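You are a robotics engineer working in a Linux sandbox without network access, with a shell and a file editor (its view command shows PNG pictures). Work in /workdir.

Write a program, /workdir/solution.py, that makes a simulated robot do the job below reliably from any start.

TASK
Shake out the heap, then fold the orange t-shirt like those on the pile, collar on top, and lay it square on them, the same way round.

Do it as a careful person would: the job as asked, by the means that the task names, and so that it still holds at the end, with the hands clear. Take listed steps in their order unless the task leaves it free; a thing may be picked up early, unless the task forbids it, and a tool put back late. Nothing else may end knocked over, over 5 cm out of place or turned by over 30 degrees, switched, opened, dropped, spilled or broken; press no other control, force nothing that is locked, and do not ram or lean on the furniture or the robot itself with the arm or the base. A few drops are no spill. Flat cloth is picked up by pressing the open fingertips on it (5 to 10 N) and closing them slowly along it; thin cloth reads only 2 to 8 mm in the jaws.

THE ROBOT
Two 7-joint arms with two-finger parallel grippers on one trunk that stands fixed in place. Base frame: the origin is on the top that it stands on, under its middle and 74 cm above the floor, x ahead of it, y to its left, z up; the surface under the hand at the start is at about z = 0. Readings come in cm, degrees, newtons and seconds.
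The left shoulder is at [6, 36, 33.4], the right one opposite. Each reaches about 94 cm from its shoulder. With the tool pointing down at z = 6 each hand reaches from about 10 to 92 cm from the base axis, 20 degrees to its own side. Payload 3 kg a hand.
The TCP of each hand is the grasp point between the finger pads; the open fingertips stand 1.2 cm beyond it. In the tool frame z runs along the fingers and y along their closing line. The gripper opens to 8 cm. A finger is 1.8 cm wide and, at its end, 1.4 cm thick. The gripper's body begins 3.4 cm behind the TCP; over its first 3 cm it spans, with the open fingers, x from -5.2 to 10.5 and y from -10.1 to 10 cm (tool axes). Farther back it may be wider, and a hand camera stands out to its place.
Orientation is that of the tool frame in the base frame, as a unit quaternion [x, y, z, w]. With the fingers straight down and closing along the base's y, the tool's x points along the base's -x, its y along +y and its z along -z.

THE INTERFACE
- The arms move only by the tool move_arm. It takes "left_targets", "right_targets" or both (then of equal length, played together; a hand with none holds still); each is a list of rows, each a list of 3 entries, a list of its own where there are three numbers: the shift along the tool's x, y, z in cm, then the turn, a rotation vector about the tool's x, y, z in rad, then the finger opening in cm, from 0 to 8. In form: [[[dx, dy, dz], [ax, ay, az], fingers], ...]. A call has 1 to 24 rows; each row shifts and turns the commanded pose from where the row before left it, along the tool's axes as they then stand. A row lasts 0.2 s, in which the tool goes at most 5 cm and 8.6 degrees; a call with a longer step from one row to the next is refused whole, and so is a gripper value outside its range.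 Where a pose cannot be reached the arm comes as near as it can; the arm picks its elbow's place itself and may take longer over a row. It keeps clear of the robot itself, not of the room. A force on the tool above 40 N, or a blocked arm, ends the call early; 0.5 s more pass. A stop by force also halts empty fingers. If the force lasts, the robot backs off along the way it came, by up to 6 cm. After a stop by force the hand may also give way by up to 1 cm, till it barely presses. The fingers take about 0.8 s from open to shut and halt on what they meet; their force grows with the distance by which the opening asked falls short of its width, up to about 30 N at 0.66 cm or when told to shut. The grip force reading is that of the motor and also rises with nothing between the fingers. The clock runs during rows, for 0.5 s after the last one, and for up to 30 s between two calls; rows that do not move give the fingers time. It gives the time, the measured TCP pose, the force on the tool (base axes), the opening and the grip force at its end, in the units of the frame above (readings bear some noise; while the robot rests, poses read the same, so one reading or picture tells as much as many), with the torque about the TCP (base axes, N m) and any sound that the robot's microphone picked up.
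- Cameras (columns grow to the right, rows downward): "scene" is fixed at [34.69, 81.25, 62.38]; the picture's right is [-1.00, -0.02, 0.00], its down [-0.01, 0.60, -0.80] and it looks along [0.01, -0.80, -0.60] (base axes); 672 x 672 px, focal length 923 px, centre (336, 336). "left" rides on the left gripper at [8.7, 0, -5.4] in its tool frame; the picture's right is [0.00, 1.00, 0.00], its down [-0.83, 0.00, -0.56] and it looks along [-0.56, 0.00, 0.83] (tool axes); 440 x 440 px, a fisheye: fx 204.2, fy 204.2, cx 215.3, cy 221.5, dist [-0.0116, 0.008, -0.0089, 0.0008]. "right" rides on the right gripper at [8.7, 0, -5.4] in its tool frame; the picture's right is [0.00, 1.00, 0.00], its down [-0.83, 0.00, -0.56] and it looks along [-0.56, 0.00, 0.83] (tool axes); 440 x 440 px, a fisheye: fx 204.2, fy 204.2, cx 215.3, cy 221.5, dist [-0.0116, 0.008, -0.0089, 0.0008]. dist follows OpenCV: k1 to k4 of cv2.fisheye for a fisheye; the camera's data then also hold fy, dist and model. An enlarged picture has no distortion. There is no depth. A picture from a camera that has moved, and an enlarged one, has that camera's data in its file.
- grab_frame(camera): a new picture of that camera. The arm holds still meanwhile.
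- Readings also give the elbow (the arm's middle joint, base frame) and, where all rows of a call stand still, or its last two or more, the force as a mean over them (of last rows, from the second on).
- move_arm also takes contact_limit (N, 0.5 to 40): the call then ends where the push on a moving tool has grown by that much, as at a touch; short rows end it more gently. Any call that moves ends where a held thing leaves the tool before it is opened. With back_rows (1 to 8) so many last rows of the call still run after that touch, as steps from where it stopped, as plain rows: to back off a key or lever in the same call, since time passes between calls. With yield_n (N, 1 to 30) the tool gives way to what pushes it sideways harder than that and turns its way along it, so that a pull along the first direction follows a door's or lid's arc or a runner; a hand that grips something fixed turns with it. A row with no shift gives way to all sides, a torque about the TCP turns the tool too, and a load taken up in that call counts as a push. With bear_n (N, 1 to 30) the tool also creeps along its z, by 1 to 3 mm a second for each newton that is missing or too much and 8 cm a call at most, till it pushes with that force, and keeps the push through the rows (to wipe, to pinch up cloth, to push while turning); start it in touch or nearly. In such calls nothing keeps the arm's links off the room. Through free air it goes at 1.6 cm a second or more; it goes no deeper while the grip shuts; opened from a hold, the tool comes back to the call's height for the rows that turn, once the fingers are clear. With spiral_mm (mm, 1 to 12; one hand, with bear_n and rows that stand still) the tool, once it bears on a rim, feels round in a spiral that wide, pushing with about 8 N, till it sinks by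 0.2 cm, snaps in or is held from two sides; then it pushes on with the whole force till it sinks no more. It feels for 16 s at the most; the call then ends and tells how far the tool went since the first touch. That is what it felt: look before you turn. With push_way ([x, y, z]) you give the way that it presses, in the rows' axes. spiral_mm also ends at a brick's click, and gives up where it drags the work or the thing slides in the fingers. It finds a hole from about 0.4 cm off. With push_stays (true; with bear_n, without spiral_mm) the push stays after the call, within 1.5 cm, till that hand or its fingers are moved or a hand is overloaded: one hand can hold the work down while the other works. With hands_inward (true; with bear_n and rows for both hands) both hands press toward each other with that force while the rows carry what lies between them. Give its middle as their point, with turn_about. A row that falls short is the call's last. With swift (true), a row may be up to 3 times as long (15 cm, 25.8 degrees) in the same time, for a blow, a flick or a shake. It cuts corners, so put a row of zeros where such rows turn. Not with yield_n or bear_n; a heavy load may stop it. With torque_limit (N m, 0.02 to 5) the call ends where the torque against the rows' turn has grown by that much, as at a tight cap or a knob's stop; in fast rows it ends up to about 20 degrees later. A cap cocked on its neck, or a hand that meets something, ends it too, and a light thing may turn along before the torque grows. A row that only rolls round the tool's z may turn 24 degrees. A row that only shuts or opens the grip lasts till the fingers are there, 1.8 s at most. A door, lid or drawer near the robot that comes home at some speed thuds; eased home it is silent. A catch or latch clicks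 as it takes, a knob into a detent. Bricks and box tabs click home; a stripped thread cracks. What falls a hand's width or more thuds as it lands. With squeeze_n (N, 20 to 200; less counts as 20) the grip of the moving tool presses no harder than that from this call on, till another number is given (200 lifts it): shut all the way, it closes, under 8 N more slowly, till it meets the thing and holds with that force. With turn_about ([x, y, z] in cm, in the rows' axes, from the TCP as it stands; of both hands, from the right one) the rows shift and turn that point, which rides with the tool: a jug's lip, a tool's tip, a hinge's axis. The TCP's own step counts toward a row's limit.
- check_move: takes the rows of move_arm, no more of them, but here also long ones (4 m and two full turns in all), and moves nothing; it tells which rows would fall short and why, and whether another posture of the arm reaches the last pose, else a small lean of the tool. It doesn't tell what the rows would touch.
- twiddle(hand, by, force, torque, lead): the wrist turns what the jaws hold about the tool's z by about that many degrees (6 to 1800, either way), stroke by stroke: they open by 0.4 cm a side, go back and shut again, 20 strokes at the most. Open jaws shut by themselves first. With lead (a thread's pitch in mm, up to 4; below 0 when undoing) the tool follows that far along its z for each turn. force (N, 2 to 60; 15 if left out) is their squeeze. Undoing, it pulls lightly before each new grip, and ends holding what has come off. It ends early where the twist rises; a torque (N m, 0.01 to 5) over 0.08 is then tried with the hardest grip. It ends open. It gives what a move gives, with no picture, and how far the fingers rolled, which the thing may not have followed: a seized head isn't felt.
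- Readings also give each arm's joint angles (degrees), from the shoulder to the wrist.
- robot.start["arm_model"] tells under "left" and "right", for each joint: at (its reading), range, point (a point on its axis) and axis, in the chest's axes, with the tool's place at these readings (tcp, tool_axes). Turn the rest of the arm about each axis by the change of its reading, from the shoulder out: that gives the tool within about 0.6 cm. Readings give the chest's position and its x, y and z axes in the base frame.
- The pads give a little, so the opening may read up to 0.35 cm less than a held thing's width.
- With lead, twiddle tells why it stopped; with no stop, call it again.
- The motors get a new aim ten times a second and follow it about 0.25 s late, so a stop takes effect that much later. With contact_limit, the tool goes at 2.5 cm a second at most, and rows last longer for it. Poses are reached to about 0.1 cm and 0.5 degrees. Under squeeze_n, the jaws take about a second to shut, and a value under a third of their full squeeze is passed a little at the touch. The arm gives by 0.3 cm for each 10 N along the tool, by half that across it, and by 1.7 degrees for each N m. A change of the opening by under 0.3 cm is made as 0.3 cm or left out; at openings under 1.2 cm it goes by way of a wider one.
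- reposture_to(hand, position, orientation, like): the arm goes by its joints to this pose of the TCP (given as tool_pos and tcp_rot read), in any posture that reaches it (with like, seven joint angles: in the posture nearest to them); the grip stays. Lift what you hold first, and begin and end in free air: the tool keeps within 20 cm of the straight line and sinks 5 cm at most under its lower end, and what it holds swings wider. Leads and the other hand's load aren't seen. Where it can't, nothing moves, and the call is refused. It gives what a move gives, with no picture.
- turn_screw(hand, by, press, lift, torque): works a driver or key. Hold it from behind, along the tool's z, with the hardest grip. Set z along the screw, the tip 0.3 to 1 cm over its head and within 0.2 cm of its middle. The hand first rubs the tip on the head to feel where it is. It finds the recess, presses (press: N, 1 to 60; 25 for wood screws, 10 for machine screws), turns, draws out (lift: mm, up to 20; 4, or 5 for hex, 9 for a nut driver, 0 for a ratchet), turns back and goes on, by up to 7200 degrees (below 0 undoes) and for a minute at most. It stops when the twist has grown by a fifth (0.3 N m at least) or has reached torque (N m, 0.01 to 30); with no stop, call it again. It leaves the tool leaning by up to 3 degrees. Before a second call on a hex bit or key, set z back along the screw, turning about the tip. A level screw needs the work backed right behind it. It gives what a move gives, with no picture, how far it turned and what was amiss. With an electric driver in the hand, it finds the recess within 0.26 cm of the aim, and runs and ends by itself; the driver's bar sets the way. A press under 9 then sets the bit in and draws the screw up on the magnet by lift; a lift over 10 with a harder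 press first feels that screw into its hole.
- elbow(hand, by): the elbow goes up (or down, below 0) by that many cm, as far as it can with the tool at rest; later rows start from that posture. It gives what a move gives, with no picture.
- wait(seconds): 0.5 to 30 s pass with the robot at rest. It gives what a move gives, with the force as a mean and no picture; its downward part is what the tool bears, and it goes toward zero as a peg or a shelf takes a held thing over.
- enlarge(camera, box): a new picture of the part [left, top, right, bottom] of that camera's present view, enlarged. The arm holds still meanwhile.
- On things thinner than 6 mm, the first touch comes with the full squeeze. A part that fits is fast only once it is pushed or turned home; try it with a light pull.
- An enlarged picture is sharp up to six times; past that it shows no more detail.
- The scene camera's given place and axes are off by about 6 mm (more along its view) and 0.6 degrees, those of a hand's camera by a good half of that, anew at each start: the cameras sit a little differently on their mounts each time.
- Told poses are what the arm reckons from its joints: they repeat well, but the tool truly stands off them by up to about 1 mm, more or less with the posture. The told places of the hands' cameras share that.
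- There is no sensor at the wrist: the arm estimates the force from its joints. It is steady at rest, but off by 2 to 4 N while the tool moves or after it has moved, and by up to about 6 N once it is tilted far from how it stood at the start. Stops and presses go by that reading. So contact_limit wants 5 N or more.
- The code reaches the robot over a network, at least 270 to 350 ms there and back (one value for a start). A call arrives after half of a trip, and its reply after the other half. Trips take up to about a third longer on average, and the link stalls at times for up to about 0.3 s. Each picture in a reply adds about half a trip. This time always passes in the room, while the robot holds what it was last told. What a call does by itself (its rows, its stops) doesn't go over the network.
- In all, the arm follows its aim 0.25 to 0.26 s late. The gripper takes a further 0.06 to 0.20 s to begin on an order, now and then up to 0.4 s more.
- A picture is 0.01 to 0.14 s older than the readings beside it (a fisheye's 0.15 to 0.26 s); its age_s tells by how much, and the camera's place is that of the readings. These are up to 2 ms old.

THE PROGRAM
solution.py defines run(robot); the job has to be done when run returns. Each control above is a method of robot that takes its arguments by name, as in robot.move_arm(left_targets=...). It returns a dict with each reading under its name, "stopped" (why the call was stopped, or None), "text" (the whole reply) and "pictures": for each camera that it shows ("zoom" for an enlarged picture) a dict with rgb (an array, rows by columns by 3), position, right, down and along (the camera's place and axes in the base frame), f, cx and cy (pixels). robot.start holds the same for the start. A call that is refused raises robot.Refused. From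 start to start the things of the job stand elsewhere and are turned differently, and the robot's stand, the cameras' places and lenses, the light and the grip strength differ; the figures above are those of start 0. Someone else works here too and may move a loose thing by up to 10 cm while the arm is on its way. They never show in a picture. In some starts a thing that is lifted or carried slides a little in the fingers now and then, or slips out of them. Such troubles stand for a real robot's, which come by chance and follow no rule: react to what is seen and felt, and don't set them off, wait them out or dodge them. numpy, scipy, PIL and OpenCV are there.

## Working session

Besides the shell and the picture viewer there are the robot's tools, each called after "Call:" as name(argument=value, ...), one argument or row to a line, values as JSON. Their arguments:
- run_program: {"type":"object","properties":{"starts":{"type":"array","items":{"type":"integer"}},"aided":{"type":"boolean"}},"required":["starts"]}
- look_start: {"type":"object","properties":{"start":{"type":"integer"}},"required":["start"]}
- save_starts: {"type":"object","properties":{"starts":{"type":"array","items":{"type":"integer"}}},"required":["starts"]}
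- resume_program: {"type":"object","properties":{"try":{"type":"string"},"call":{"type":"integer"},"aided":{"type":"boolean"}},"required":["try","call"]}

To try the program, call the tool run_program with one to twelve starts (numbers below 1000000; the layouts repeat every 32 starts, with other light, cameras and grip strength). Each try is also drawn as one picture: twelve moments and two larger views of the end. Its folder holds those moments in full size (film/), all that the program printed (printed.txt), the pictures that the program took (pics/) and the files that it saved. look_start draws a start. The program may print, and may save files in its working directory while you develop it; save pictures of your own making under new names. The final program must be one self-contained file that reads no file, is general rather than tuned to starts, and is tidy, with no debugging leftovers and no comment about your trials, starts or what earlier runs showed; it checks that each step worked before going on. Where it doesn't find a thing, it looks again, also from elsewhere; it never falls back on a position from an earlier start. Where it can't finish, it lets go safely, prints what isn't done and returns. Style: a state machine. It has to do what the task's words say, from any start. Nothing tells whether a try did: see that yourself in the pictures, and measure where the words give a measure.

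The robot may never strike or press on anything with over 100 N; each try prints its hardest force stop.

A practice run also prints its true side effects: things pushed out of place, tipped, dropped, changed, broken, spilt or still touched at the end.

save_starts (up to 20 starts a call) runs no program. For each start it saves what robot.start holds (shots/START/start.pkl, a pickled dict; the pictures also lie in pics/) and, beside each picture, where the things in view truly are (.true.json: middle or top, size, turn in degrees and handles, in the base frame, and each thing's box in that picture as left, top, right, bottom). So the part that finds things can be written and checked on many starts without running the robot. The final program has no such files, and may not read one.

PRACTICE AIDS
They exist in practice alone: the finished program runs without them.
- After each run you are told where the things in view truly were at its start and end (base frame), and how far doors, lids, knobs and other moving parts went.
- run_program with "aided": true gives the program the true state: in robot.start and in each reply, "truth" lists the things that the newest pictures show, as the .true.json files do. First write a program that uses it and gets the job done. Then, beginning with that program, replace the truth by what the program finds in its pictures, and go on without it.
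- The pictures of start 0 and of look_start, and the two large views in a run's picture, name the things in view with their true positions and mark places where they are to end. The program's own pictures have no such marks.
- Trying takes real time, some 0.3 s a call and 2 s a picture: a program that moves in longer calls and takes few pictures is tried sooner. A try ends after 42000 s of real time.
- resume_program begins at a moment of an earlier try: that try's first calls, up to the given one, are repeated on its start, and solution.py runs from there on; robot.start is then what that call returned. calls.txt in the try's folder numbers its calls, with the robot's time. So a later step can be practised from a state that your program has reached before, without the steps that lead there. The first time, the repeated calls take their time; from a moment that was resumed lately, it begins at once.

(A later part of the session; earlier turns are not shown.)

```bash
cd /workdir; cat src/c_motion.py
```

```text
# ---------------------------------------------------------------- moving

UPPER_ARM, FOREARM = 32.7, 39.3
FOREARM_KINK = 12.0     # between the forearm's own axis and the line from elbow to wrist
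WRIST_BEHIND_TCP = 20.7
WRIST_OFFSET = 8.8
# The gripper, its camera and the wrist as balls in the tool frame: x, y, z, radius. The first four lie on its axis.
HAND_BALLS = np.array(
    [(0, 0, 0, -2), (0, 0, -6.9, 3.3), (0, 0, -14, 5.2), (0, 0, -WRIST_BEHIND_TCP, 5.5), (0, 0, -25, 5)]
    + [(0, y, -6.9, 3.3) for y in (-7, -3.5, 3.5, 7)]
    + [(0, y, z, 1.2) for y in (-9.1, 9.1) for z in (-4.7, -9.2)]
    + [(8.5, 0, -5.6, 2.2), (9.7, 0, -4.8, 1.3), (5, 0, -8, 1.8), (5, 0, -13.5, 4.4)]
    + [(-3.1, 0, -5.6, 2.2), (-4.7, 0, -3.9, 0.5)], float)
# The forearm as balls: share of the way from its end to the elbow, offset toward the other arm, radius.
FOREARM_BALLS = np.array([(1, 0, 7), (0.65, 0, 6), (0.33, 5, 5), (0, 8, 5.2), (0, 0, 6)])
BALL_RADII = np.r_[HAND_BALLS[:, 3], FOREARM_BALLS[:, 2]]
# How far apart the balls of the two arms have to stay. The robot itself keeps each forearm's end off the other hand.
BALLS_APART = BALL_RADII[:, None] + BALL_RADII + 1.0
BALLS_APART[-1, :4] = BALLS_APART[:4, -1] = 17.0
# The ways the wrist may lean away from upright, in degrees toward x and toward y.
LEANS = np.array([(a, b) for a in range(-55, 56, 5) for b in range(-55, 56, 5) if np.hypot(a, b) <= 56], float)
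LEAN_CHANGE_COSTS = (cdist(LEANS, LEANS) / 9) ** 2
IMPOSSIBLE = 1000.0


def tilt(lean):
    return Rotation.from_rotvec(np.asarray(lean) @ [[0, 1, 0], [-1, 0, 0]], degrees=True).as_matrix()


def upright(yaw):
    """Tool axes for fingers pointing down; at yaw 0 they close along y, the camera toward the robot."""
    c, s = heading(yaw)
    return np.array([[-c, -s, 0], [-s, c, 0], [0, 0, -1]])


def attitude(yaw, lean):
    return tilt(lean) @ upright(yaw)


TILTS = tilt(LEANS)


def lean_allowance(axes, gap):
    """The shift that lets leaning jaws start as high as upright ones, and press their way down to the same place."""
    drop = float(np.abs(axes[2]) @ [0.9, gap / 2 + 1.4, 1.2]) - 1.2
    up = -axes[:, 2]
    return at(up[:2] * (1.2 + (0.55 + drop) / up[2]), drop)


@dataclass
class Aim:
    """Where a hand is to be. It leans as asked if there is room.

    With exact, it is about to pinch: its fingertips are to meet the cloth where those of upright jaws would.
    drift then shifts it while it closes, so that one finger moves less than the other.
    """
    place: np.ndarray
    yaw: float
    gap: float
    lean: tuple = (0.0, 0.0)
    exact: bool = False
    drift: np.ndarray = None

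    def to(self, place, **changes):
        return replace(self, place=np.asarray(place, float), **{"exact": False, **changes})

    def part_way(self, goal, share):
        return replace(goal, place=self.place + share * (goal.place - self.place),
                       yaw=self.yaw + share * (goal.yaw - self.yaw),
                       gap=self.gap + share * (goal.gap - self.gap),
                       exact=goal.exact and (self.exact or share == 1))


@dataclass
class Room:
    """What the hands have to keep clear of. Until they are seen, the bounds lie close."""
    shoulders: dict
    wall: float = 48.0
    left: float = 52.0
    right: float = -58.0
    pile: Box = None
    pots: list = field(default_factory=list)

    def clearance(self, points):
        x, y, z = np.moveaxis(points, -1, 0)
        gaps = [self.wall - x, y - self.right, np.maximum(self.left - y, z - RAILING_HEIGHT),
                np.hypot(x, y) - 5.5]
        gaps += [np.maximum(np.hypot(x - s[0], y - s[1]), z - s[2]) - 10.0 for s in self.shoulders.values()]
        gaps += [np.maximum(np.hypot(x - p[0], y - p[1]) - 6.5, z - POT_HEIGHT) for p in self.pots]
        if self.pile:
            beyond = np.abs(self.pile.local(points)) - vec(self.pile.length, self.pile.width) / 2
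            gaps.append(np.maximum(np.maximum(beyond[..., 0], beyond[..., 1]) - 1.0, z - PILE_HEIGHT))
        return reduce(np.minimum, gaps)

    def arm(self, hand, place, axes):
        """For one or many attitudes of a hand, with the elbow up: the centres of the arm's balls,
        how far the arm is stretched, and how far the wrist is bent down."""
        shoulder, fingers = self.shoulders[hand], axes[..., 2]
        wrist = place - WRIST_BEHIND_TCP * fingers
        offset = homeward = unit(square_to(fingers, shoulder - wrist))
        for _ in range(2):
            end = wrist + WRIST_OFFSET * offset
            stretch = np.linalg.norm(end - shoulder, axis=-1, keepdims=True)
            out = (end - shoulder) / stretch
            up = unit(square_to(out, vec(0, 0, 1)))
            dip = np.arccos(np.clip((FOREARM ** 2 + stretch ** 2 - UPPER_ARM ** 2) / (2 * FOREARM * stretch), -1, 1))
            to_elbow, along = (np.sin(a) * up - np.cos(a) * out for a in (dip, dip + np.radians(FOREARM_KINK)))
            slant = square_to(fingers, along)
            bend = np.sum(slant * homeward, -1, keepdims=True)
            offset = unit(slant + (np.abs(bend) - bend + 0.1) * homeward)
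        ways = np.stack([FOREARM * to_elbow, SIDE[hand] * np.cross(offset, fingers)], -2)
        balls = np.concatenate([place + HAND_BALLS[:, :3] @ np.swapaxes(axes, -1, -2),
                                (wrist + WRIST_OFFSET * offset)[..., None, :] + FOREARM_BALLS[:, :2] @ ways], -2)
        return balls, stretch[..., 0], np.degrees(np.arctan2(bend[..., 0], -np.sum(along * fingers, -1)))

    def strain(self, hand, step, other_axes=None):
        """For each lean of a hand, how bad it is at this step: too close to things, or near the arm's limits.

        While the other hand's axes are not settled, this one only goes half the way to make room for it.
        """
        aim, other, settled = step[hand], step[OTHER[hand]], other_axes is not None
        axes = TILTS @ upright(aim.yaw)
        balls, stretch, bend = self.arm(hand, aim.place, axes)
        other_balls = self.arm(OTHER[hand], other.place, other_axes if settled else attitude(other.yaw, other.lean))[0]
        apart = cdist(balls.reshape(-1, 3), other_balls).reshape(len(LEANS), *BALLS_APART.shape)
        apart = (apart - BALLS_APART).min((1, 2))
        # A pinching hand sinks a little more, but the table's height is known well.
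        height = (balls[..., 2] - BALL_RADII).min(1)
        room = np.minimum((self.clearance(balls) - BALL_RADII).min(1), 4 * (height - 1.2) if aim.exact else height - 0.4)
        room = np.minimum(room, apart) if settled else room
        wrist = aim.place - WRIST_BEHIND_TCP * axes[..., 2]
        out = (wrist - self.shoulders[hand])[:, :2]
        # The last joint's angle is read off the forearm's end as the tool sees it; the yaw tells the whole turns.
        rough = aim.yaw - bearing(out.T)
        twist = SIDE[hand] * (rough + wrapped(bearing(np.einsum("nij,ni->jn", axes, balls[:, -1] - wrist)) - rough))
        slope = np.degrees(np.abs(np.arcsin(axes[:, 2, 1]) - np.arcsin(attitude(aim.yaw, aim.lean)[2, 1])))

        def over(value, limit, scale):
            return (np.maximum(value - limit, 0) / scale) ** 2

        astray = np.linalg.norm(LEANS - aim.lean, axis=1)
        cost = ((astray / 20) ** 2 + aim.exact * (over(slope, 0, 3.0) + over(astray, 6, 6.0)) + over(-room, -1.6, 0.4)
                + over(-stretch, -28, 2.0) + over(stretch, 66.5, 0.8)
                + over(-np.linalg.norm(out, axis=1), -24, 2.5) + over(-bend, -28, 10.0)
                + over(np.abs(twist + 45), 130, 8.0) + over(-apart, -1.6, 6.0))
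        return cost + IMPOSSIBLE * ((room < 0.3) | (stretch < 22.5) | (stretch > 70.3) | (np.abs(twist + 45) > 158))

    def effort(self, steps):
        """How hard these steps would be, the hands leaning as suits them best."""
        totals = []
        for step in steps:
            axes, costs = {}, {}
            for hand in ("left", "right", "left"):
                cost = self.strain(hand, step, axes.get(OTHER[hand]))
                costs[hand], axes[hand] = cost.min(), attitude(step[hand].yaw, LEANS[cost.argmin()])
            totals.append(sum(costs.values()))
            if totals[-1] >= IMPOSSIBLE:
                break
        return max(totals) + 0.3 * np.mean(totals)


def smoothest_leans(costs, first_lean):
    """The run of leans with the least cost and change, and the worst cost on the way."""
    total = costs[0] + (np.linalg.norm(LEANS - first_lean, axis=1) / 9) ** 2
    came_from = []
    for cost in costs[1:]:
        options = LEAN_CHANGE_COSTS + total
        came_from.append(options.argmin(1))
        total = options[np.arange(len(LEANS)), came_from[-1]] + cost
    chosen = [total.argmin()]
    for back in reversed(came_from):
        chosen.insert(0, back[chosen[0]])
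    return LEANS[chosen], max(cost[k] for cost, k in zip(costs, chosen))


class Arms:
    """Moves both hands along steps given in the base frame, and takes their pictures."""

    def __init__(self, robot):
        self.robot = robot
        self.readings = start = robot.start
        chest, chest_axes = np.array(start["chest position"]), np.array(start["chest axes"])
        self.room = Room({h: chest + np.array(start["arm_model"][h]["point"][1]) @ chest_axes for h in HANDS})
        self.aims = {h: Aim(self.place(h), 0.0, 8.0) for h in HANDS}
        self.adopt_readings()
        self.mounts = {h: self.in_tool_frame(h, start["pictures"][h]) for h in HANDS}

    def place(self, hand):
        return np.array(self.readings[f"{hand}_tool_pos"])

    def axes(self, hand):
        return Rotation.from_quat(self.readings[f"{hand}_tcp_rot"]).as_matrix()

    def gap(self, hand):
        return self.readings[f"{hand}_finger_gap"]

    def lean(self, hand):
        up = -self.axes(hand)[:, 2]
        return unit(up[:2]) * np.degrees(np.arccos(np.clip(up[2], -1, 1)))

    def adopt_readings(self):
        """Takes the measured poses as the present aims."""
        for hand, aim in self.aims.items():
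            turn = attitude(aim.yaw, self.lean(hand)).T @ self.axes(hand)
            self.aims[hand] = aim.to(self.place(hand), yaw=aim.yaw - bearing(turn[:, 0]))

    def in_tool_frame(self, hand, picture):
        mount = {key: value for key, value in picture.items() if key != "rgb"}
        mount["position"] = self.axes(hand).T @ (picture["position"] - self.place(hand))
        mount.update({key: self.axes(hand).T @ picture[key] for key in ("right", "down", "along")})
        return mount

    def camera(self, hand):
        camera = dict(self.mounts[hand])
        camera.update({key: self.axes(hand) @ camera[key] for key in ("position", "right", "down", "along")})
        camera["position"] = camera["position"] + self.place(hand)
        return camera

    def picture(self, hand, places=None):
        """The hand camera's whole picture, or an enlargement that holds these places."""
        if places is not None:
            u, v = project(self.camera(hand), places)
            half = max(np.ptp(u), np.ptp(v)) / 2 + 4
            column, row = (u.min() + u.max()) / 2, (v.min() + v.max()) / 2
            box = np.round([column - half, row - half, column + half, row + half]).astype(int)
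            if box.min() >= 0 and box.max() <= 440 and half < 150:
                return self.robot.enlarge(camera=hand, box=box.tolist())["pictures"]["zoom"]
        return self.robot.grab_frame(camera=hand)["pictures"][hand]

    def track(self, steps, speed):
        """Cuts the steps into rows. A step may give a number of rows under "rows"."""
        last, rows = dict(self.aims), []
        for step in steps:
            goal = {hand: step.get(hand, last[hand]) for hand in HANDS}
            need = max(max(np.linalg.norm(goal[h].place - last[h].place) / speed,
                           abs(goal[h].yaw - last[h].yaw) / max(2 * speed, 12)) for h in HANDS)
            count = max(step.get("rows", 1), int(np.ceil(need - 1e-6)))
            rows += [{h: last[h].part_way(goal[h], (k + 1) / count) for h in HANDS} for k in range(count)]
            last = goal
        return rows

    def leans_for(self, hand, rows, other_axes):
        """One hand's tool axes for each row, and the worst cost on the way."""
        costs = [self.room.strain(hand, row, other_axes and other_axes[k]) for k, row in enumerate(rows)]
        # A hand that starts in a tight spot must still be able to leave it.
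        for row, cost in zip(rows, costs):
            if cost.min() < IMPOSSIBLE or np.linalg.norm(row[hand].place - self.place(hand)) > 6:
                break
            cost -= IMPOSSIBLE
        leans, worst = smoothest_leans(costs, self.lean(hand))
        return [attitude(row[hand].yaw, lean) for row, lean in zip(rows, leans)], worst

    def plan(self, rows, hands):
        """Tool axes for each row of the moving hands, so that they keep clear of the room and each other."""
        for order in permutations(hands):
            axes, worst = {h: [self.axes(h)] * len(rows) for h in HANDS if h not in hands}, {}
            for hand in order + order[:-1]:
                axes[hand], worst[hand] = self.leans_for(hand, rows, axes.get(OTHER[hand]))
            if max(worst.values()) < IMPOSSIBLE:
                return axes
        raise Trouble(f"the {max(worst, key=worst.get)} hand has no room for its next move")

    def move(self, steps, speed=4.6, keep_lean=False, **options):
        """Goes through the steps, each a dict of hand to Aim; speed is in cm a row."""
        hands = [hand for hand in HANDS if any(hand in step for step in steps)]
        rows = self.track(steps, speed)
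        axes = {h: [self.axes(h)] * len(rows) for h in hands} if keep_lean else self.plan(rows, hands)
        poses = {h: [(self.place(h), self.axes(h), None)] for h in hands}
        longest_turn = np.radians(25.0 if "swift" in options else 8.4)
        for k, row in enumerate(rows):
            row.update({h: row[h].to(row[h].place + lean_allowance(axes[h][k], row[h].gap))
                        for h in hands if row[h].exact})
            turns = {h: Rotation.from_matrix(poses[h][-1][1].T @ axes[h][k]).as_rotvec() for h in hands}
            parts = max(1, int(np.ceil(max(np.linalg.norm(turn) for turn in turns.values()) / longest_turn)))
            for hand in hands:
                place, start_axes, _ = poses[hand][-1]
                poses[hand] += [(place + share * (row[hand].place - place),
                                 start_axes @ Rotation.from_rotvec(share * turns[hand]).as_matrix(), row[hand].gap)
                                for share in np.arange(1, parts + 1) / parts]
        self.aims.update({hand: rows[-1][hand] for hand in hands})
        self.send(poses, options)
        short = max(np.linalg.norm(self.place(h) - self.aims[h].place) for h in hands)
        if "bear_n" in options or short > 1.5:
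            self.adopt_readings()
        if short > 2.5 and "bear_n" not in options:
            raise Trouble("a hand did not get to its place")

    def send(self, poses, options):
        count = len(next(iter(poses.values()))) - 1
        for part in np.array_split(np.arange(count), -(-count // 24)):
            targets = {f"{hand}_targets": [
                [(run[k][1].T @ (run[k + 1][0] - run[k][0])).tolist(),
                 Rotation.from_matrix(run[k][1].T @ run[k + 1][1]).as_rotvec().tolist(), float(run[k + 1][2])]
                for k in part] for hand, run in poses.items()}
            try:
                self.readings = self.robot.move_arm(**targets, **options)
                reason = self.readings["stopped"]
            except self.robot.Refused as refusal:
                reason = str(refusal)
            if reason:
                self.adopt_readings()
                raise Trouble(reason)

    def upper_arm_roll(self, hand):
        return abs(self.readings[f"{hand}_joint angles"][2])

    def raise_elbows(self):
        """Brings an arm that has wandered into a twisted posture back, its elbow up."""
        for hand in HANDS:
            shoulder = self.room.shoulders[hand]
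            axis = unit(self.room.arm(hand, self.place(hand), self.axes(hand))[0][-1] - shoulder)
            spoke = square_to(axis, np.array(self.readings[f"{hand}_elbow"]) - shoulder)
            sunk = np.linalg.norm(spoke) * np.sqrt(1 - axis[2] ** 2) - spoke[2]
            inward = SIDE[hand] * spoke[:2] @ left_of(axis) < 0
            joints, roll = np.array(self.readings[f"{hand}_joint angles"]), self.upper_arm_roll(hand)
            elbow_swing = UPPER_ARM * abs(heading(joints[1])[1]) * (1 - heading(roll / 2)[0])
            with suppress(self.robot.Refused):
                if roll > 25 and elbow_swing < 4 and self.place(hand)[2] > 30:
                    joints[[0, 1, 2, 4]] = -SIDE[hand] * bearing(axis), joints[1] * np.sign(90 - roll), 0, 0
                    self.readings = self.robot.reposture_to(hand=hand, position=self.place(hand).tolist(),
                                                            orientation=self.readings[f"{hand}_tcp_rot"],
                                                            like=joints.tolist())
                elif sunk > (0.3 if inward else 1.3):
                    self.readings = self.robot.elbow(hand=hand, by=float(max(sunk, 1.0)))

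    def pinch(self, grips, force=7.0):
        """Comes down open on the cloth, presses, and closes along it. Gives the thickness in each pair of jaws."""
        self.move([{**{h: grip.to(grip.place + [0, 0, height], exact=height < 2) for h, grip in grips.items()},
                    "rows": rows} for height, rows in ((4.5, 1), (1.4, 1), (0, 2))])
        # What an arm reads while it still hovers counts toward the press without being one, and so does a lean.
        ups = {hand: -self.axes(hand)[:, 2] for hand in grips}
        force = max(float((force + np.clip(up @ self.readings[f"{hand}_contact_force"] - 1, 0, 2.5)) / up[2])
                    for hand, up in ups.items())
        self.move([{**{h: self.aims[h].to(self.place(h)) for h in grips}, "rows": 7}], keep_lean=True, bear_n=force)
        pressed = {h: self.aims[h] for h in grips}
        closing = [{h: replace(aim, gap=0.0) for h, aim in pressed.items()}]
        if all(grip.drift is not None for grip in grips.values()):
            closing = [{**{h: aim.to(aim.place + at(share * grips[h].drift, rise), gap=aim.gap * (1 - share))
                           for h, aim in pressed.items()}, "rows": rows}
                       for share, rise, rows in ((0.7, 0, 4), (1, 0.5, 2))]
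        try:
            self.move([{**pressed, "rows": 2}, *closing], keep_lean=True, bear_n=force)
        except Trouble:
            if max(self.gap(hand) for hand in grips) > 1.3:
                raise
        return {hand: self.gap(hand) for hand in grips}
```

```bash
cd /workdir; sed -n 1,330p src/d_task.py
```

```text
# ---------------------------------------------------------------- the job

PRESS_HEIGHT = 2.3
EDGE_BITE = 1.0         # how far inside an edge the open jaws are centred
EDGE_DRIFT = 1.6        # their shift while closing, which keeps the finger on the cloth still
END_BITE = 4.8          # how much of a thick pack's end is gathered between the jaws
FOLD_SHIFT = 1.6        # how far that grip moves a fold toward its upper half
HEM_MARGIN = 1.7        # how far above the hem the shirt's sides are taken to spread it
HEM_ROOM = 9.0          # what jaws that close along the shirt need between its hem and the wall
SPLAY = 25.0            # how far the wrists of two hands side by side lean apart
HEM_COMB, HEM_Z, FLICK = 4.5, 4.0, 0
PILE_RIM = 0.7          # the lower shirts stand out of the top one by this much
TIME_FOR_FRESH_STARTS = 650.0
TIME_LIMIT = 1000.0


def closing_along(way):
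    """The yaw at which the fingers close along this direction."""
    return bearing(way) - 90


def turns_of(yaws):
    """Every way round that the hands can be turned with their fingers closing along the same lines."""
    choices = [[wrapped(yaw, 180) + half_turn for half_turn in (-180, 0, 180)] for yaw in yaws.values()]
    return [dict(zip(yaws, choice)) for choice in product(*choices)]


def pair(x, y, z, span, yaws):
    """A step with the closed hands side by side, span apart."""
    return {h: Aim(vec(x, y + SIDE[h] * span / 2, z), yaws[h], 0.0) for h in HANDS}


def arc(starts, ends, count, rise=0.75):
    """Steps that swing held cloth over a fold line, from the start aims to the end aims."""
    steps = []
    for angle in np.pi * np.arange(1, count + 1) / count:
        step = {}
        for hand, end in ends.items():
            chord = end.place - starts[hand].place
            place = starts[hand].place + chord * (1 - np.cos(angle)) / 2
            step[hand] = end.to(place + [0, 0, rise * np.linalg.norm(chord) / 2 * np.sin(angle)])
        steps.append(step)
    return steps


class Job:
    """The state machine: each state is a method that returns the next state's name.

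    Every state that handles the shirt is followed by one that looks at the outcome and chooses the next.
    """
    LOOKING_STATES = ("survey", "inspect", "inspect_sides", "inspect_packet", "check")

    def __init__(self, robot):
        self.arms = Arms(robot)
        self.room = self.arms.room
        self.table_colours = {hand: PlanView(robot.start["pictures"][hand], 0, (22, 48, -10, 50)).table_colour
                              for hand in HANDS}
        self.start_picture = robot.start["pictures"]["right"]
        self.shirt_near = vec(38, 28)
        self.shirt = self.ends = self.hem = self.spread = self.packet = self.handle = self.side = None
        self.strip_length = 0.0
        self.history = []       # the steps carried out since the shirt was last hung up by one corner
        self.trail = []         # the way that the hands have come with the cloth
        self.last_look = "survey"
        self.troubles = 0
        self.left_to_do = "the shirt is not shaken out, folded or laid on the pile"

    # ------------------------------------------------------------ looking

    def view(self, hand, picture, height, box=None):
        box = box or (2, self.room.wall - 0.5, self.room.right + 0.5, self.room.left - 0.5)
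        return PlanView(picture, height, box, self.table_colours[hand])

    def lookout(self, over):
        return Aim(vec(np.clip(over[0] + 4, 34, self.room.wall - 13), over[1], 38), 0.0, 8.0, (10.0, 0.0))

    def out_of_the_way(self, hand, ys):
        """Where a hand waits while the other one works at these distances to the left."""
        y = SIDE[hand] * max(np.max(SIDE[hand] * np.asarray(ys)) + 29, 20)
        return self.lookout((32, np.clip(y, self.room.right + 14, self.room.left - 4)))

    def go_look(self, hand, over):
        """Takes one camera over a place, and the other hand out of its way."""
        y = np.clip(over[1], self.room.right + 16, self.room.left - 14)
        goal = {hand: self.lookout((over[0], y)), OTHER[hand]: self.out_of_the_way(OTHER[hand], y)}
        if any(np.linalg.norm(goal[h].place - self.arms.place(h)) > 3 or abs(self.arms.aims[h].yaw) > 5
               for h in HANDS):
            self.travel(goal)

    def travel(self, goal):
        """Moves empty hands through the air; when their ways cross, one after the other."""
        self.arms.raise_elbows()
        here = self.arms.aims
        clear = {h: here[h].to(at(here[h].place, max(here[h].place[2], 13))) for h in HANDS}
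        over = {h: aim.to(at(aim.place, max(aim.place[2], 13))) for h, aim in goal.items()}
        routes = [[clear, over]]
        routes += [[clear, {first: over[first]}, over] for first in HANDS]
        routes += [[clear, {first: over[first].to(over[first].place + [0, 14 * SIDE[first], 8])},
                    {OTHER[first]: over[OTHER[first]]}, over] for first in HANDS]
        least = self.room.effort([clear, over])
        efforts = []
        for route in routes:
            efforts.append(self.room.effort(self.arms.track(route, 8.0)[1:]))
            if efforts[-1] < least + 6:
                break
        self.arms.move(routes[int(np.argmin(efforts))])
        self.arms.raise_elbows()

    def orange_things(self, hand, picture, height):
        view = self.view(hand, picture, height)
        shapes = view.blobs(view.orange() | view.yellow(), 60)
        return [shape for shape in shapes
                if shape.area > 220 or all(np.linalg.norm(shape.centre - pot) > 9 for pot in self.room.pots)]

    def find_shirt(self, height=0.6):
        """The shirt's outline, seen from straight above."""
        places = [self.shirt_near, vec(36, 30), vec(36, 0), vec(36, -32), vec(56, 10)]
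        centred = False
        while places:
            over = places.pop(0)
            hand = "left" if over[1] > -12 else "right"
            self.go_look(hand, over)
            shapes = self.orange_things(hand, self.arms.picture(hand), height)
            if not shapes:
                continue
            self.shirt_near = shapes[0].centre
            if not centred and np.linalg.norm(self.lookout(self.shirt_near).place - self.arms.place(hand)) > 7:
                places.insert(0, self.shirt_near)
                centred = True
                continue
            rim = shapes[0].outline[::8]
            rim = rim + 2.5 * (rim - self.shirt_near) / np.linalg.norm(rim - self.shirt_near, axis=1)[:, None]
            picture = self.arms.picture(hand, np.c_[rim, np.full(len(rim), height)])
            self.shirt = (self.orange_things(hand, picture, height) or shapes)[0]
            return self.shirt
        raise Trouble("the orange shirt is nowhere to be seen")

    def find_pile(self):
        """Measures the pile and notes the pots beside it."""
        known = [self.room.pile.centre] if self.room.pile else []
        for over in known + [vec(34, -32), vec(50, -40), vec(30, -15), vec(36, 20)]:
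            hand = "right" if over[1] < 10 else "left"
            self.go_look(hand, over)
            picture = self.arms.picture(hand)
            pile = find_pile(self.view(hand, picture, PILE_HEIGHT - 0.2))
            if pile:
                self.room.pile = pile
                tops = self.view(hand, picture, POT_HEIGHT - 2)
                self.room.pots = [shape.centre for shape in tops.blobs(tops.orange(), 50)
                                  if shape.area < 220 and shape.centre[1] < pile.centre[1]]
                return pile
        raise Trouble("the pile is nowhere to be seen")

    def pile_edge(self, near=0.0, far=200.0):
        """How far to the left the pile reaches between these distances from the robot."""
        pile = self.room.pile
        side = np.array([pile.place(a * pile.length, b * pile.width)
                         for a in np.linspace(-0.52, 0.52, 15) for b in np.linspace(-0.5, 0.56, 9)])
        return max(side[(side[:, 0] > near) & (side[:, 0] < far), 1], default=-60.0)

    def off_the_pile(self, place, way):
        """The first place along this way where open fingers have room beside the pile, unless it lies on it."""
        pile = self.room.pile
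        places = [place + step * way for step in range(5)]
        return next((p for p in places if pile.covers(p) or pile.excess(p) > 4), places[-1])

    def fold_line(self, down):
        """How far from the middle the sides are folded. The lower half is a little narrower, to stay hidden."""
        return (self.room.pile.width + PILE_RIM) / 2 - np.interp(down, [CUFF_DOWN, SHIRT_LENGTH], [-0.15, 0.7])

    def room_at_the_hem(self):
        return self.room.wall - self.spread.place(self.spread.length, 0)[0]

    def lowest_grip(self, margin):
        """How far down the shirt its sides are taken: above a turned-back hem, and this far from the wall."""
        length = self.spread.length
        return min(length - max(2.5, (SHIRT_LENGTH - length) / 2), self.room.wall - margin - self.spread.top[0])

    def edge(self, side, ideal, first, last):
        """Of the points between first and last that lie about farthest out on a side, the one nearest to ideal.

        All are distances down from the collar; the point comes as its distances down and out.
        """
        outline = self.shirt.outline
        down, aside = self.spread.local(outline)
        aside = np.where((down > first) & (down < last), SIDE[side] * aside, -100)
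        by_the_pile = np.array([self.room.pile.excess(point) < 3.5 for point in outline])
        index = np.argmin(np.abs(down - ideal) - 0.5 * aside + 100 * (aside < aside.max() - 3) + 20 * by_the_pile)
        return down[index], aside[index]

    def overhangs(self, side):
        """Where to take the hem's part and the sleeve's part of a side, if they lie well beyond the fold line."""
        lowest = self.lowest_grip(5.0)
        points = [self.edge(side, lowest, ARMPIT_DOWN + 3, lowest + 0.3), self.edge(side, CUFF_DOWN, 0, ARMPIT_DOWN)]
        return [(down, aside) for down, aside in points if aside > self.fold_line(down) + 2.0]

    def end_grips(self, middle, way, span, height, lean):
        """Grips, still without a yaw, for the end of a thick pack that faces this way.

        One finger of each hand stands on the pack and stays there; the other one comes from beyond its end.
        """
        across = leftward(left_of(way))
        ahead, aside = ((self.shirt.outline - middle) @ np.stack([way, across], 1)).T
        ends = {h: ahead[np.argmax(ahead - 20 * np.maximum(np.abs(aside - SIDE[h] * span / 2) - 0.9, 0))] for h in HANDS}
        anchor = min(ends.values()) - END_BITE
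        gaps = {h: min(ends[h] + 1.1 - anchor, 8.0) for h in HANDS}
        return {h: Aim(at(middle + (anchor + gaps[h] / 2) * way + SIDE[h] * span / 2 * across, height), 0.0, gaps[h],
                       tuple(SPLAY * SIDE[h] * across + lean * way), True, (0.4 - gaps[h] / 2) * way) for h in HANDS}

    # ------------------------------------------------------------ handling

    def with_idle_hand(self, plan):
        """A plan (a list of steps) completed by a waiting place for the hand that it doesn't use."""
        idle = {OTHER[h]: self.out_of_the_way(OTHER[h], [step[h].place[1] for step in plan])
                for h in plan[0] if OTHER[h] not in plan[0]}
        return [{**step, **idle} for step in plan]

    def easiest(self, plans, drawbacks=None):
        """The plan that strains the arms least; after trouble, the runners-up get their turn."""
        efforts = np.array([self.room.effort(self.with_idle_hand(plan)) for plan in plans])
        if not plans or efforts.min() >= IMPOSSIBLE:
            raise Trouble("the hands have no room to take the shirt there")
        efforts += [sum(abs(aim.yaw) for aim in plan[0].values()) / 200 for plan in plans]
        efforts += drawbacks or 0
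        good = [index for index in np.argsort(efforts) if efforts[index] < efforts.min() + 10 + 20 * self.troubles]
        return plans[good[self.troubles % len(good)]]

    def take(self, plan, least=0.0, force=7.0):
        """Pinches the cloth at a plan's first step, and makes sure that every hand has some.

        At the first go, it has to be at least that thick.
        """
        for hand in plan[0]:
            if self.arms.upper_arm_roll(hand) > 70:
                # There the upper arm stands upright, and can roll back without a swing of the elbow.
                self.go_look(hand, (32, -7 * SIDE[hand]))
        self.travel(self.with_idle_hand(plan)[0])
        if min(self.arms.pinch(plan[0], force).values()) < max(0.08, least * (not self.troubles)):
            raise Trouble("a pinch caught too little cloth")
        self.trail = [{h: self.arms.aims[h].to(self.arms.place(h) + [0, 0, 1]) for h in plan[0]}]

    def carry(self, steps, slack=1.5, **options):
        """Moves with the cloth held, to within slack of the last step, and makes sure that it is still held."""
        hands = list(self.trail[0])
        self.trail += [{h: step[h] for h in hands} for step in steps]
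        try:
            self.arms.move(steps, **options)
        except Trouble:
            if any(np.linalg.norm(self.arms.place(h) - steps[-1][h].place) > slack for h in hands):
                raise
        if any(self.arms.gap(hand) < 0.05 for hand in hands):
            raise Trouble("the cloth slipped out of the fingers")

    def let_go(self, hands, opening=3.0, stroke=(0, 0)):
        """Opens the hands, strokes the cloth that they held flat, draws the fingers out, and lifts them."""
        arms, self.trail = self.arms, []
        with suppress(Trouble):
            arms.move([{**{h: arms.aims[h].to(arms.place(h) - back * arms.axes(h)[:, 2] + share * at(stroke, 0),
                                              gap=opening) for h in hands}, "rows": rows}
                       for back, share, rows in ((0.2, 0, 3), (0.7, 0.2, 1), (0.7, 1, 2), (3, 1, 1))], keep_lean=True)
        if any(arms.gap(hand) < opening / 2 for hand in hands):
            arms.move([{h: arms.aims[h].to(arms.place(h), gap=opening) for h in hands}], keep_lean=True)
        with suppress(Trouble):
            arms.move([{h: arms.aims[h].to(arms.place(h) + [0, 0, 6], lean=tuple(arms.lean(h))) for h in hands}])

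    def shake(self):
        held = {hand: self.arms.aims[hand] for hand in self.trail[0]}
        jerks = [{h: aim.to(aim.place - [0, 0, dip]) for h, aim in held.items()} for dip in (9, 9, 0, 0) * 2]
        self.arms.move(jerks, speed=12.0, keep_lean=True, swift=True)

    def start_afresh(self, handle):
        """Has the shirt hung up again by the corner near this place."""
        self.handle = handle
        self.left_to_do = "the shirt is not folded or laid on the pile"
        return "hang"

    # ------------------------------------------------------------ states: shaking out

    def survey(self):
        """Finds the walls, the table's edge and the pile."""
        self.arms.move([{h: aim.to(at(aim.place, 38)) for h, aim in self.arms.aims.items()}], keep_lean=True)
        x, y, _ = self.start_picture["position"]
        self.room.wall = table_end(self.view("right", self.start_picture, 0, (x - 5, 110, y - 15, y + 15)),
                                   0, 1) or self.room.wall
        self.go_look("right", (32, -30))
        left, right = (self.arms.picture(hand) for hand in HANDS)
        self.room.wall = table_end(self.view("right", right, 0, (25, 110, -22, 8)), 0, 1) or self.room.wall
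        self.room.left = table_end(self.view("left", left, 0, (16, 45, 20, 100)), 1, 1) or self.room.left
        self.room.right = -100.0
        beyond_pile = self.find_pile().corners()[:, 1].min() - 3
        self.room.right = table_end(self.view("right", right, 0, (14, 45, -100, beyond_pile)), 1, -1) or -60.0
        shapes = self.orange_things("left", left, 3.0)
        if shapes:
            self.shirt_near = shapes[0].centre
        return "inspect"

    def inspect(self):
        """Looks how the shirt lies, and chooses what brings it nearer to lying open."""
        shirt = self.find_shirt()
        if not self.history:
            return "hang"
        just_hung = self.history[-1] == "hang"
        self.hem = find_hem(shirt)
        if self.hem and not just_hung:
            return "spread_out"
        self.ends = far_ends(shirt) if just_hung else next_ends(shirt)
        # It is drawn out to its full length only if it hung by a cuff or by a corner of the hem.
        long_enough = np.linalg.norm(self.ends[0] - self.ends[1]) > (40 if just_hung else 28)
        if long_enough and self.history.count("shake_open") < 4:
            return "shake_open"
        return self.start_afresh(far_ends(shirt)[0])

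    def hang(self):
        """Lifts the shirt by one corner, shakes it, and draws it out along the table."""
        x, end = min(38.0, self.room.wall - 19), max(-18.0, self.pile_edge(20, 48) + 7)
        corners = flaps(self.shirt)
        if self.handle is not None:
            corners.sort(key=lambda flap: np.linalg.norm(flap[0] - self.handle))
        plans, drawbacks = [], []
        for rank, (corner, along, inward) in enumerate(corners[:3]):
            grip = corner + 2.3 * along + 1.3 * inward
            height = PRESS_HEIGHT + 1.0 * bool(self.history) + PILE_HEIGHT * self.room.pile.covers(grip)
            above = np.maximum(grip + 8 * unit(self.shirt.centre - corner), [32, -100])
            turn = wrapped(90 - bearing(self.shirt.centre - corner))
            for hand, share in product(HANDS, (1, 0)):
                for yaws in turns_of({hand: closing_along(along)}):
                    first, last = yaws[hand], yaws[hand] + share * turn
                    plans.append([{hand: Aim(at(grip, height), first, 3.0, tuple(-15 * inward), exact=True)},
                                  {hand: Aim(at(grip, 22), first, 0.0)}, {hand: Aim(at(above, 55), last, 0.0)},
```

```bash
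cd /workdir; sed -n 331,660p src/d_task.py
```

```text
                                  {hand: Aim(vec(x, end + 36, 57), last, 0.0)}, {hand: Aim(vec(x, end, 3), last, 0.0)}])
                    drawbacks.append(30 * rank + 6 * (1 - share))
        plan = self.easiest(plans, drawbacks)
        hanging, drawn_out = plan[-2:]
        self.take(plan)
        self.history, self.handle = [], None
        self.carry(plan[1:-1])
        self.shake()
        self.carry([{h: aim.to(aim.place + [0, 2, -12]) for h, aim in hanging.items()},
                    {h: aim.to(aim.place + [0, 2, 6]) for h, aim in drawn_out.items()}, drawn_out])
        self.let_go(drawn_out)
        self.shirt_near = vec(x, end + 22)
        return "inspect"

    def shake_open(self):
        """Holds the shirt up by two ends, shakes it open, and lays it down with its lower end to the wall."""
        ends = dict(zip(HANDS, self.ends))
        inward = {h: self.shirt.inward(ends[h]) for h in HANDS}
        grips = {h: self.off_the_pile(ends[h] + 2.4 * inward[h], inward[h]) for h in HANDS}
        # Close to the wall, there is room only for the gripper's narrow side.
        closing = {h: bearing(inward[h]) if grips[h][0] < self.room.wall - 9.5 else 0.0 for h in HANDS}
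        span = min(np.linalg.norm(grips["left"] - grips["right"]) + 0.5, SLEEVE_SPAN - 3)
        turns = {h: wrapped(-SIDE[h] * 90 - bearing(inward[h])) for h in HANDS}
        y = max(0.0, self.pile_edge() + 22)
        far = min(54.0, self.room.wall - 11)

        def plan_for(yaws, share, near):
            after = {h: yaws[h] + share * turns[h] for h in HANDS}
            lay = [(far - 5, 50), (far, 35), (near, max(near + 33 - far, 7)), (near, 7)]
            return ([{h: Aim(at(grips[h], PRESS_HEIGHT), yaws[h], 4.0, exact=True) for h in HANDS}]
                    + [pair(x, y, z, span, after) for x, z in lay])

        choices = list(product(turns_of(closing), (1, 0.4), (0, 3, 6)))
        plan = self.easiest([plan_for(yaws, share, max(far - 24, 22) + more) for yaws, share, more in choices],
                            [20 * (1 - share) + 3 * more for _, share, more in choices])
        self.take(plan)
        self.carry([{h: aim.to(at(aim.place, 20), gap=0.0) for h, aim in plan[0].items()}, plan[1]])
        self.shake()
        self.carry(plan[2:])
        self.let_go(HANDS)
        self.shirt_near = vec(far - 14, y)
        return "inspect"

    def spread_out(self):
        """Shakes the shirt by its sides at the hem, and spreads it back up with the collar toward the robot."""
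        hem, outline, wall = self.hem, self.shirt.outline, self.room.wall
        outward = {h: SIDE[h] * leftward(left_of(hem.up)) for h in HANDS}
        margin = max(HEM_MARGIN, hem.middle[0] + abs(hem.up[1]) * hem.width / 2 - wall + 4.5)
        grips = {}
        for hand in HANDS:
            beside = hem.middle + margin * hem.up + (hem.width / 2 + 1) * outward[hand]
            grips[hand] = outline[np.argmin(np.linalg.norm(outline - beside, axis=1))] - EDGE_BITE * outward[hand]
        span = np.linalg.norm(grips["left"] - grips["right"]) - 2 * EDGE_DRIFT + 0.7
        turn = wrapped(90 - bearing(outward["left"]))
        hang = SHIRT_LENGTH - margin - 1.8
        far = min(np.clip(wall - HEM_ROOM - 3.5, 50.5, 60), wall - 2.6 - margin)

        def plan_for(yaws, near):
            y = max(0.0, self.pile_edge() + 20, self.pile_edge(near + 8, near + 32) + 26.5)
            # With room to spare the collar touches down on the move and is drawn a little farther, else at near.
            hover = np.clip((far - near - hang) / 2 + 0.5, -0.2, 2)
            swing = [(max(29 - near, 12), 13), (3, 4), (0, hover), (5, -2.5), (13, -9)]
            lay = [(near + x, hang + z) for x, z in swing] + [(far, 3.0), (far, 2.6)]
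            return ([{h: Aim(at(grips[h], PRESS_HEIGHT), yaws[h], 3.5, exact=True, drift=-EDGE_DRIFT * outward[h])
                      for h in HANDS}] + [pair(x, y, z, span, {h: yaws[h] + turn for h in HANDS}) for x, z in lay])

        choices = list(product(turns_of(dict.fromkeys(HANDS, closing_along(outward["left"]))), (0, 1.5, 3, 5, 8)))
        plan = self.easiest([plan_for(yaws, max(7.0, far - hang - 7) + more) for yaws, more in choices],
                            [5 * more for _, more in choices])
        self.take(plan)
        self.carry([{h: aim.to(at(self.arms.place(h)[:2] + 6 * hem.up, 22), gap=0.0,
                               yaw=(aim.yaw + plan[1][h].yaw) / 2) for h, aim in plan[0].items()}, plan[1]])
        self.shake()
        if FLICK:
            self.carry([{h: aim.to(aim.place + [FLICK, 0, -2]) for h, aim in plan[1].items()}] * 3, speed=14.5, swift=True)
        self.carry([plan[2], {**plan[3], "rows": 3}, {**plan[3], "rows": 2}], slack=6.0, speed=3.5)
        self.carry(plan[4:], speed=9.5, swift=True)
        self.let_go(HANDS)
        self.spread = Spread(np.mean([plan[-1][h].place[:2] for h in HANDS], 0) - [hang, 0], vec(1, 0))
        self.shirt_near = self.spread.place(SHIRT_LENGTH / 2, 0)
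        self.left_to_do = "the shirt is not folded or laid on the pile"
        return "inspect_sides"

    # ------------------------------------------------------------ states: folding

    def inspect_sides(self):
        """Looks at the shirt lying back up, and chooses whether to lay it anew or what to fold."""
        since_laid = list(takewhile(lambda step: step != "spread_out", self.history[::-1]))
        folds = {side: since_laid.count(f"fold_side {side}") for side in HANDS}
        shirt = self.find_shirt(0.6 + 0.15 * sum(map(bool, folds.values())))
        reach = {side: self.fold_line(SHIRT_LENGTH) if folds[side] else SHIRT_HALF_WIDTH - 0.5 for side in HANDS}
        self.spread = spread = fit_spread(shirt, self.spread, (reach["left"] - reach["right"]) / 2)
        self.shirt_near = spread.place(spread.length / 2, 0)
        if find_sun(shirt) is not None and not since_laid:
            return self.start_afresh(spread.place(CUFF_DOWN, CUFF_ASIDE))
        if spread.length < 30 or abs(bearing(spread.down)) > 20 or self.troubles > 3:
            return self.start_afresh(spread.place(CUFF_DOWN, -CUFF_ASIDE))
        crumpled = shirt.area < 0.8 * SHIRT_AREA
        if not since_laid and (crumpled or not spread.collar_shows or abs(bearing(spread.down)) > 9):
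            self.hem = find_hem(shirt) or Hem(spread.place(spread.length, 0), -spread.down, 2 * SHIRT_HALF_WIDTH)
            if self.history.count("spread_out") < 3 - crumpled:
                return "spread_out"
            if crumpled:
                return self.start_afresh(spread.place(CUFF_DOWN, -CUFF_ASIDE))
        if "draw_in" not in since_laid:
            self.strip_length = spread.length
            for self.side in HANDS:
                if self.overhangs(self.side) and folds[self.side] < 3:
                    return "fold_side"
        return "draw_in" if self.room_at_the_hem() < HEM_ROOM and since_laid.count("draw_in") < 3 else "fold_hem"

    def fold_side(self):
        """Folds what lies beyond one side's fold line onto the back, one hand at the hem and one at the cuff."""
        spread, way = self.spread, SIDE[self.side]

        def plan_for(points, yaws):
            grips, ends = {}, {}
            for hand, (down, aside) in points.items():
                # Part of the flap goes into the roll of the fold.
                line = self.fold_line(down)
                end = line - max((0.88 - 0.03 * way) * (aside - EDGE_BITE - EDGE_DRIFT - line), 2.6)
                grips[hand] = Aim(at(spread.place(down, way * (aside - EDGE_BITE)), PRESS_HEIGHT), yaws[hand], 3.5,
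                                  exact=True, drift=-EDGE_DRIFT * way * left_of(spread.down))
                ends[hand] = Aim(at(spread.place(down, way * end), 2.8 - 0.2 * way), yaws[hand], 0.0)
            return [grips] + arc(grips, ends, 2)

        points = self.overhangs(self.side)
        choices = [(hands, yaws) for hands in [("left",), ("right",), *permutations(HANDS)][:2 * len(points)]
                   for yaws in turns_of(dict.fromkeys(hands, bearing(spread.down)))]
        plan = self.easiest([plan_for(dict(zip(hands, points)), yaws) for hands, yaws in choices],
                            [45 * (len(points) - len(hands)) for hands, _ in choices])
        self.take(plan)
        self.carry(arc(self.arms.aims, plan[-1], 8))
        self.let_go(plan[0])
        return "inspect_sides"

    def draw_in(self):
        """Draws the strip's end away from the wall by its sides. That leaves a wave in it, and room behind the hem."""
        spread, shift = self.spread, HEM_ROOM + 2.2 - self.room_at_the_hem()

        def plan_for(skew, down, yaws):
            """The jaws close askew, since the two grippers have no room in line."""
            grips, ends = {}, {}
            for hand in HANDS:
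                drift = -SIDE[hand] * left_of(heading(bearing(spread.down) + skew))
                edge = self.edge(hand, down, down - 1, down + 1)[1]
                place = spread.place(down - drift @ spread.down, SIDE[hand] * (edge - 0.9))
                grips[hand] = Aim(at(place, 2.7), yaws[hand], 5.0, (0, 15 * SIDE[hand]), True, drift)
                ends[hand] = grips[hand].to(at(place + drift - shift * spread.down, 3.2), gap=0.0)
            return [grips] + arc(grips, ends, 2)

        lowest = min(spread.length - 8, self.room.wall - 11 - spread.top[0])
        choices = [(skew, lowest - less, yaws) for skew, less in product((-42, 42, -28, 28), (0, 2))
                   for yaws in turns_of(dict.fromkeys(HANDS, bearing(spread.down) + skew))]
        plan = self.easiest([plan_for(*choice) for choice in choices], [2 * (lowest - down) for _, down, _ in choices])
        self.take(plan, force=8.0)
        self.carry(arc(self.arms.aims, plan[-1], 6), speed=3.0)
        self.let_go(HANDS)
        return "inspect_sides"

    def fold_hem(self):
        """Takes the strip by its end, and folds its lower half up over the back."""
        spread, pile = self.spread, self.room.pile
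        low, wave = spread.length - END_BITE, max(self.strip_length - spread.length, 0)
        edges = [self.edge(h, low, low - 1, low + 1)[1] for h in HANDS]
        span = np.clip(sum(edges) - 4.6, 11.5, 13)
        end = self.end_grips(spread.place(low, (edges[0] - edges[1]) / 2), spread.down, span, 2.7, 0)
        taken = np.mean([spread.local(grip.place[:2] + grip.drift)[0] for grip in end.values()]) + wave

        def plan_for(yaws):
            grips = {h: replace(grip, yaw=yaws[h]) for h, grip in end.items()}
            ends = {h: Aim(at(spread.place(2 * pile.length + 3.1 - taken, SIDE[h] * (span / 2 + 0.4)), HEM_Z), yaws[h], 0.0,
                           tuple(SPLAY * SIDE[h] * left_of(spread.down) + 15 * spread.down)) for h in HANDS}
            return [grips] + arc(grips, ends, 2)

        plan = self.easiest([plan_for(yaws) for yaws in turns_of(dict.fromkeys(HANDS, closing_along(spread.down)))])
        self.take(plan, least=0.2, force=8.0)
        # The hands rise until a wave in the strip is taken up, and then follow the same arc as without one.
        taut = {h: aim.to(aim.place + at(wave * spread.down, 0)) for h, aim in self.arms.aims.items()}
        self.carry([step for step in arc(taut, plan[-1], 14) if step["left"].place[0] < self.arms.place("left")[0]],
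                   speed=4.0)
        self.let_go(HANDS, stroke=-HEM_COMB * spread.down)
        self.shirt_near = spread.place(pile.length / 2, 0)
        self.left_to_do = "the shirt is folded but not laid on the pile"
        return "inspect_packet"

    # ------------------------------------------------------------ states: laying it on the pile

    def inspect_packet(self):
        """Measures the pile once more, and the folded shirt lying face down."""
        with suppress(Trouble):
            self.find_pile()
        pile, shirt = self.room.pile, self.find_shirt(1.3)
        self.packet = packet = box_around(shirt, -self.spread.down)
        if pile.covers(packet.centre):
            return "check"
        if packet.length > 30 and self.history.count("fold_hem") < 3:
            return "inspect_sides"
        if (abs(packet.length + FOLD_SHIFT - pile.length - PILE_RIM) < 3.5 and abs(packet.width - pile.width) < 4
                and packet.excess(shirt.outline) < 4 and self.troubles <= 3):
            return "stack"
        return self.start_afresh(packet.place(-packet.length / 2, -packet.width / 2))

    def stack(self):
        """Lifts the folded shirt by its fold, and lays it on the pile collar first, which turns its front up.

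        Where the hands reach that far, the collar touches down beyond its place, so that the front is drawn smooth.
        """
        packet, pile = self.packet, self.room.pile
        floor = PILE_HEIGHT * pile.covers(packet.centre)
        length = packet.length + (-FOLD_SHIFT if floor else FOLD_SHIFT)
        span, hang = np.clip(packet.width - 4.8, 12, 13.5), length - 2.3
        across = leftward(left_of(packet.forward))
        fold = self.end_grips(packet.centre, -packet.forward, span, floor + 2.8, 5 if floor else 10)
        turn = wrapped(bearing(pile.forward) - bearing(packet.forward), 180)

        def over_pile(ahead, z, yaws):
            return {h: Aim(at(pile.place(ahead, SIDE[h] * (span / 2 + 0.4)), PILE_HEIGHT + z), yaws[h] + turn, 0.0,
                           tuple(SPLAY * SIDE[h] * left_of(pile.forward))) for h in HANDS}

        def plans_for(yaws):
            grips = {h: replace(grip, yaw=yaws[h]) for h, grip in fold.items()}
            lift = [{h: aim.to(at(aim.place[:2] + aim.drift + back * packet.forward + 0.4 * SIDE[h] * across, z),
                               gap=0.0, lean=tuple(SPLAY * SIDE[h] * across)) for h, aim in grips.items()}
                    for back, z in ((1.5, floor + 10), (6.5, floor + 19), (3.5, PILE_HEIGHT + hang + 3.5))]
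            short = next((short for short in np.arange(0, 6, 0.5)
                          if self.room.effort([over_pile(length / 2 + 3 - short, hang + 0.5, yaws)]) < 40), 6)
            far, near = length / 2 + 3 - short, 5.1 - length / 2 - np.clip(short - 2.2, 0, 1.5)
            back = max(2.5 - short, 1.0)
            lay = [(far, hang + 3.2), (far, hang + 0.5), (far - back, hang - 1.7), (far - back - 7, hang - 8.7)]
            return [([grips] + lift + [over_pile(ahead, z, yaws) for ahead, z in
                                       lay + [(near + 2.8 + early, 5.6 + early), (near + early, 3.2 + early)]],
                     5 * early + 8 * short) for early in (0, 1.3, 2.6, 4)]

        choices = [choice for yaws in turns_of(dict.fromkeys(HANDS, closing_along(packet.forward)))
                   for choice in plans_for(yaws)]
        plan = self.easiest(*zip(*choices))
        self.take(plan, least=0.55, force=9.0)
        self.carry(plan[1:5], slack=3.0, speed=4.0)
        self.carry(plan[5:], slack=4.0, speed=3.0)
        self.shirt_near, self.last_look = pile.centre, "check"
        self.let_go(HANDS, 3.5, -3 * pile.forward)
        return "check"

    def check(self):
        """Compares the laid shirt with the pile under it."""
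        pile = self.room.pile
        shirt = self.find_shirt(PILE_HEIGHT + 1.0)
        self.packet = laid = box_around(shirt, pile.forward)
        sizes = vec(laid.length - pile.length, laid.width - pile.width) - PILE_RIM
        edges = np.abs(pile.local(laid.centre)) + np.abs(sizes) / 2
        showing = max((laid.excess(part.outline) for part in shirt.view.blobs(shirt.view.teal(), 10)), default=0.0)
        askew = abs(wrapped(bearing(laid.forward) - bearing(pile.forward)))
        # The print lies at its place only if the front is smooth and the collar is neither bent down nor aside.
        sun = find_sun(shirt)
        smooth = sun is not None and np.abs(laid.local(sun) - [laid.length / 2 - SUN_DOWN, 0]).max() < 1.8
        neat = smooth and np.abs(sizes).max() < 2.2 and laid.excess(shirt.outline) < 1.5
        if neat and max(*edges, showing) < 2.4 and askew < 9:
            self.left_to_do = None
            return "done"
        self.left_to_do = "the shirt does not lie neat and square on the pile"
        if neat and self.history.count("stack") < 2 and self.troubles < 3:
            return "stack"
        if self.arms.readings["time_s"] > TIME_FOR_FRESH_STARTS:
            return "done"
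        return self.start_afresh(laid.place(-laid.length / 2, laid.width / 2))

    # ------------------------------------------------------------ states: trouble

    def recover(self):
        """Takes whatever is still held back the way it came, lets go, and has the shirt looked at again."""
        trail, self.trail = self.trail, []
        if trail and any(self.arms.gap(hand) > 0.05 for hand in trail[0]):
            reached = np.argmin([sum(np.linalg.norm(aim.place - self.arms.place(h)) for h, aim in step.items())
                                 for step in trail])
            self.arms.move(trail[max(reached - 1, 0)::-1])
        busy = [hand for hand in HANDS if self.arms.gap(hand) < 2.5 or self.arms.place(hand)[2] < 10]
        if busy:
            with suppress(Trouble):
                self.arms.move([{h: self.arms.aims[h].to(self.arms.place(h) + [0, 0, 1]) for h in busy}], keep_lean=True)
            self.let_go(busy)
        return self.last_look

    def give_up(self):
        """Opens the hands where they are and lifts them clear."""
        for hand in HANDS:
            with suppress(Trouble):
                self.let_go([hand])
        return "done"

    def run(self, state="survey"):
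        while state != "done":
            if state in self.LOOKING_STATES:
                self.last_look = state
                if self.troubles > 12 or (self.arms.readings["time_s"] > TIME_LIMIT and state != "check"):
                    state = "give_up"
            try:
                following = getattr(self, state)()
                if state not in self.LOOKING_STATES and state != "recover":
                    self.history.append(f"{state} {self.side}" if state == "fold_side" else state)
                    self.troubles = 0
            except Trouble as trouble:
                print(f"{state}: {trouble}")
                self.troubles += 1
                following = "recover" if self.troubles <= 14 else "give_up"
            state = following
        print(f"Not done: {self.left_to_do}." if self.left_to_do else "The shirt lies folded on the pile.")


def run(robot):
    Job(robot).run()
```

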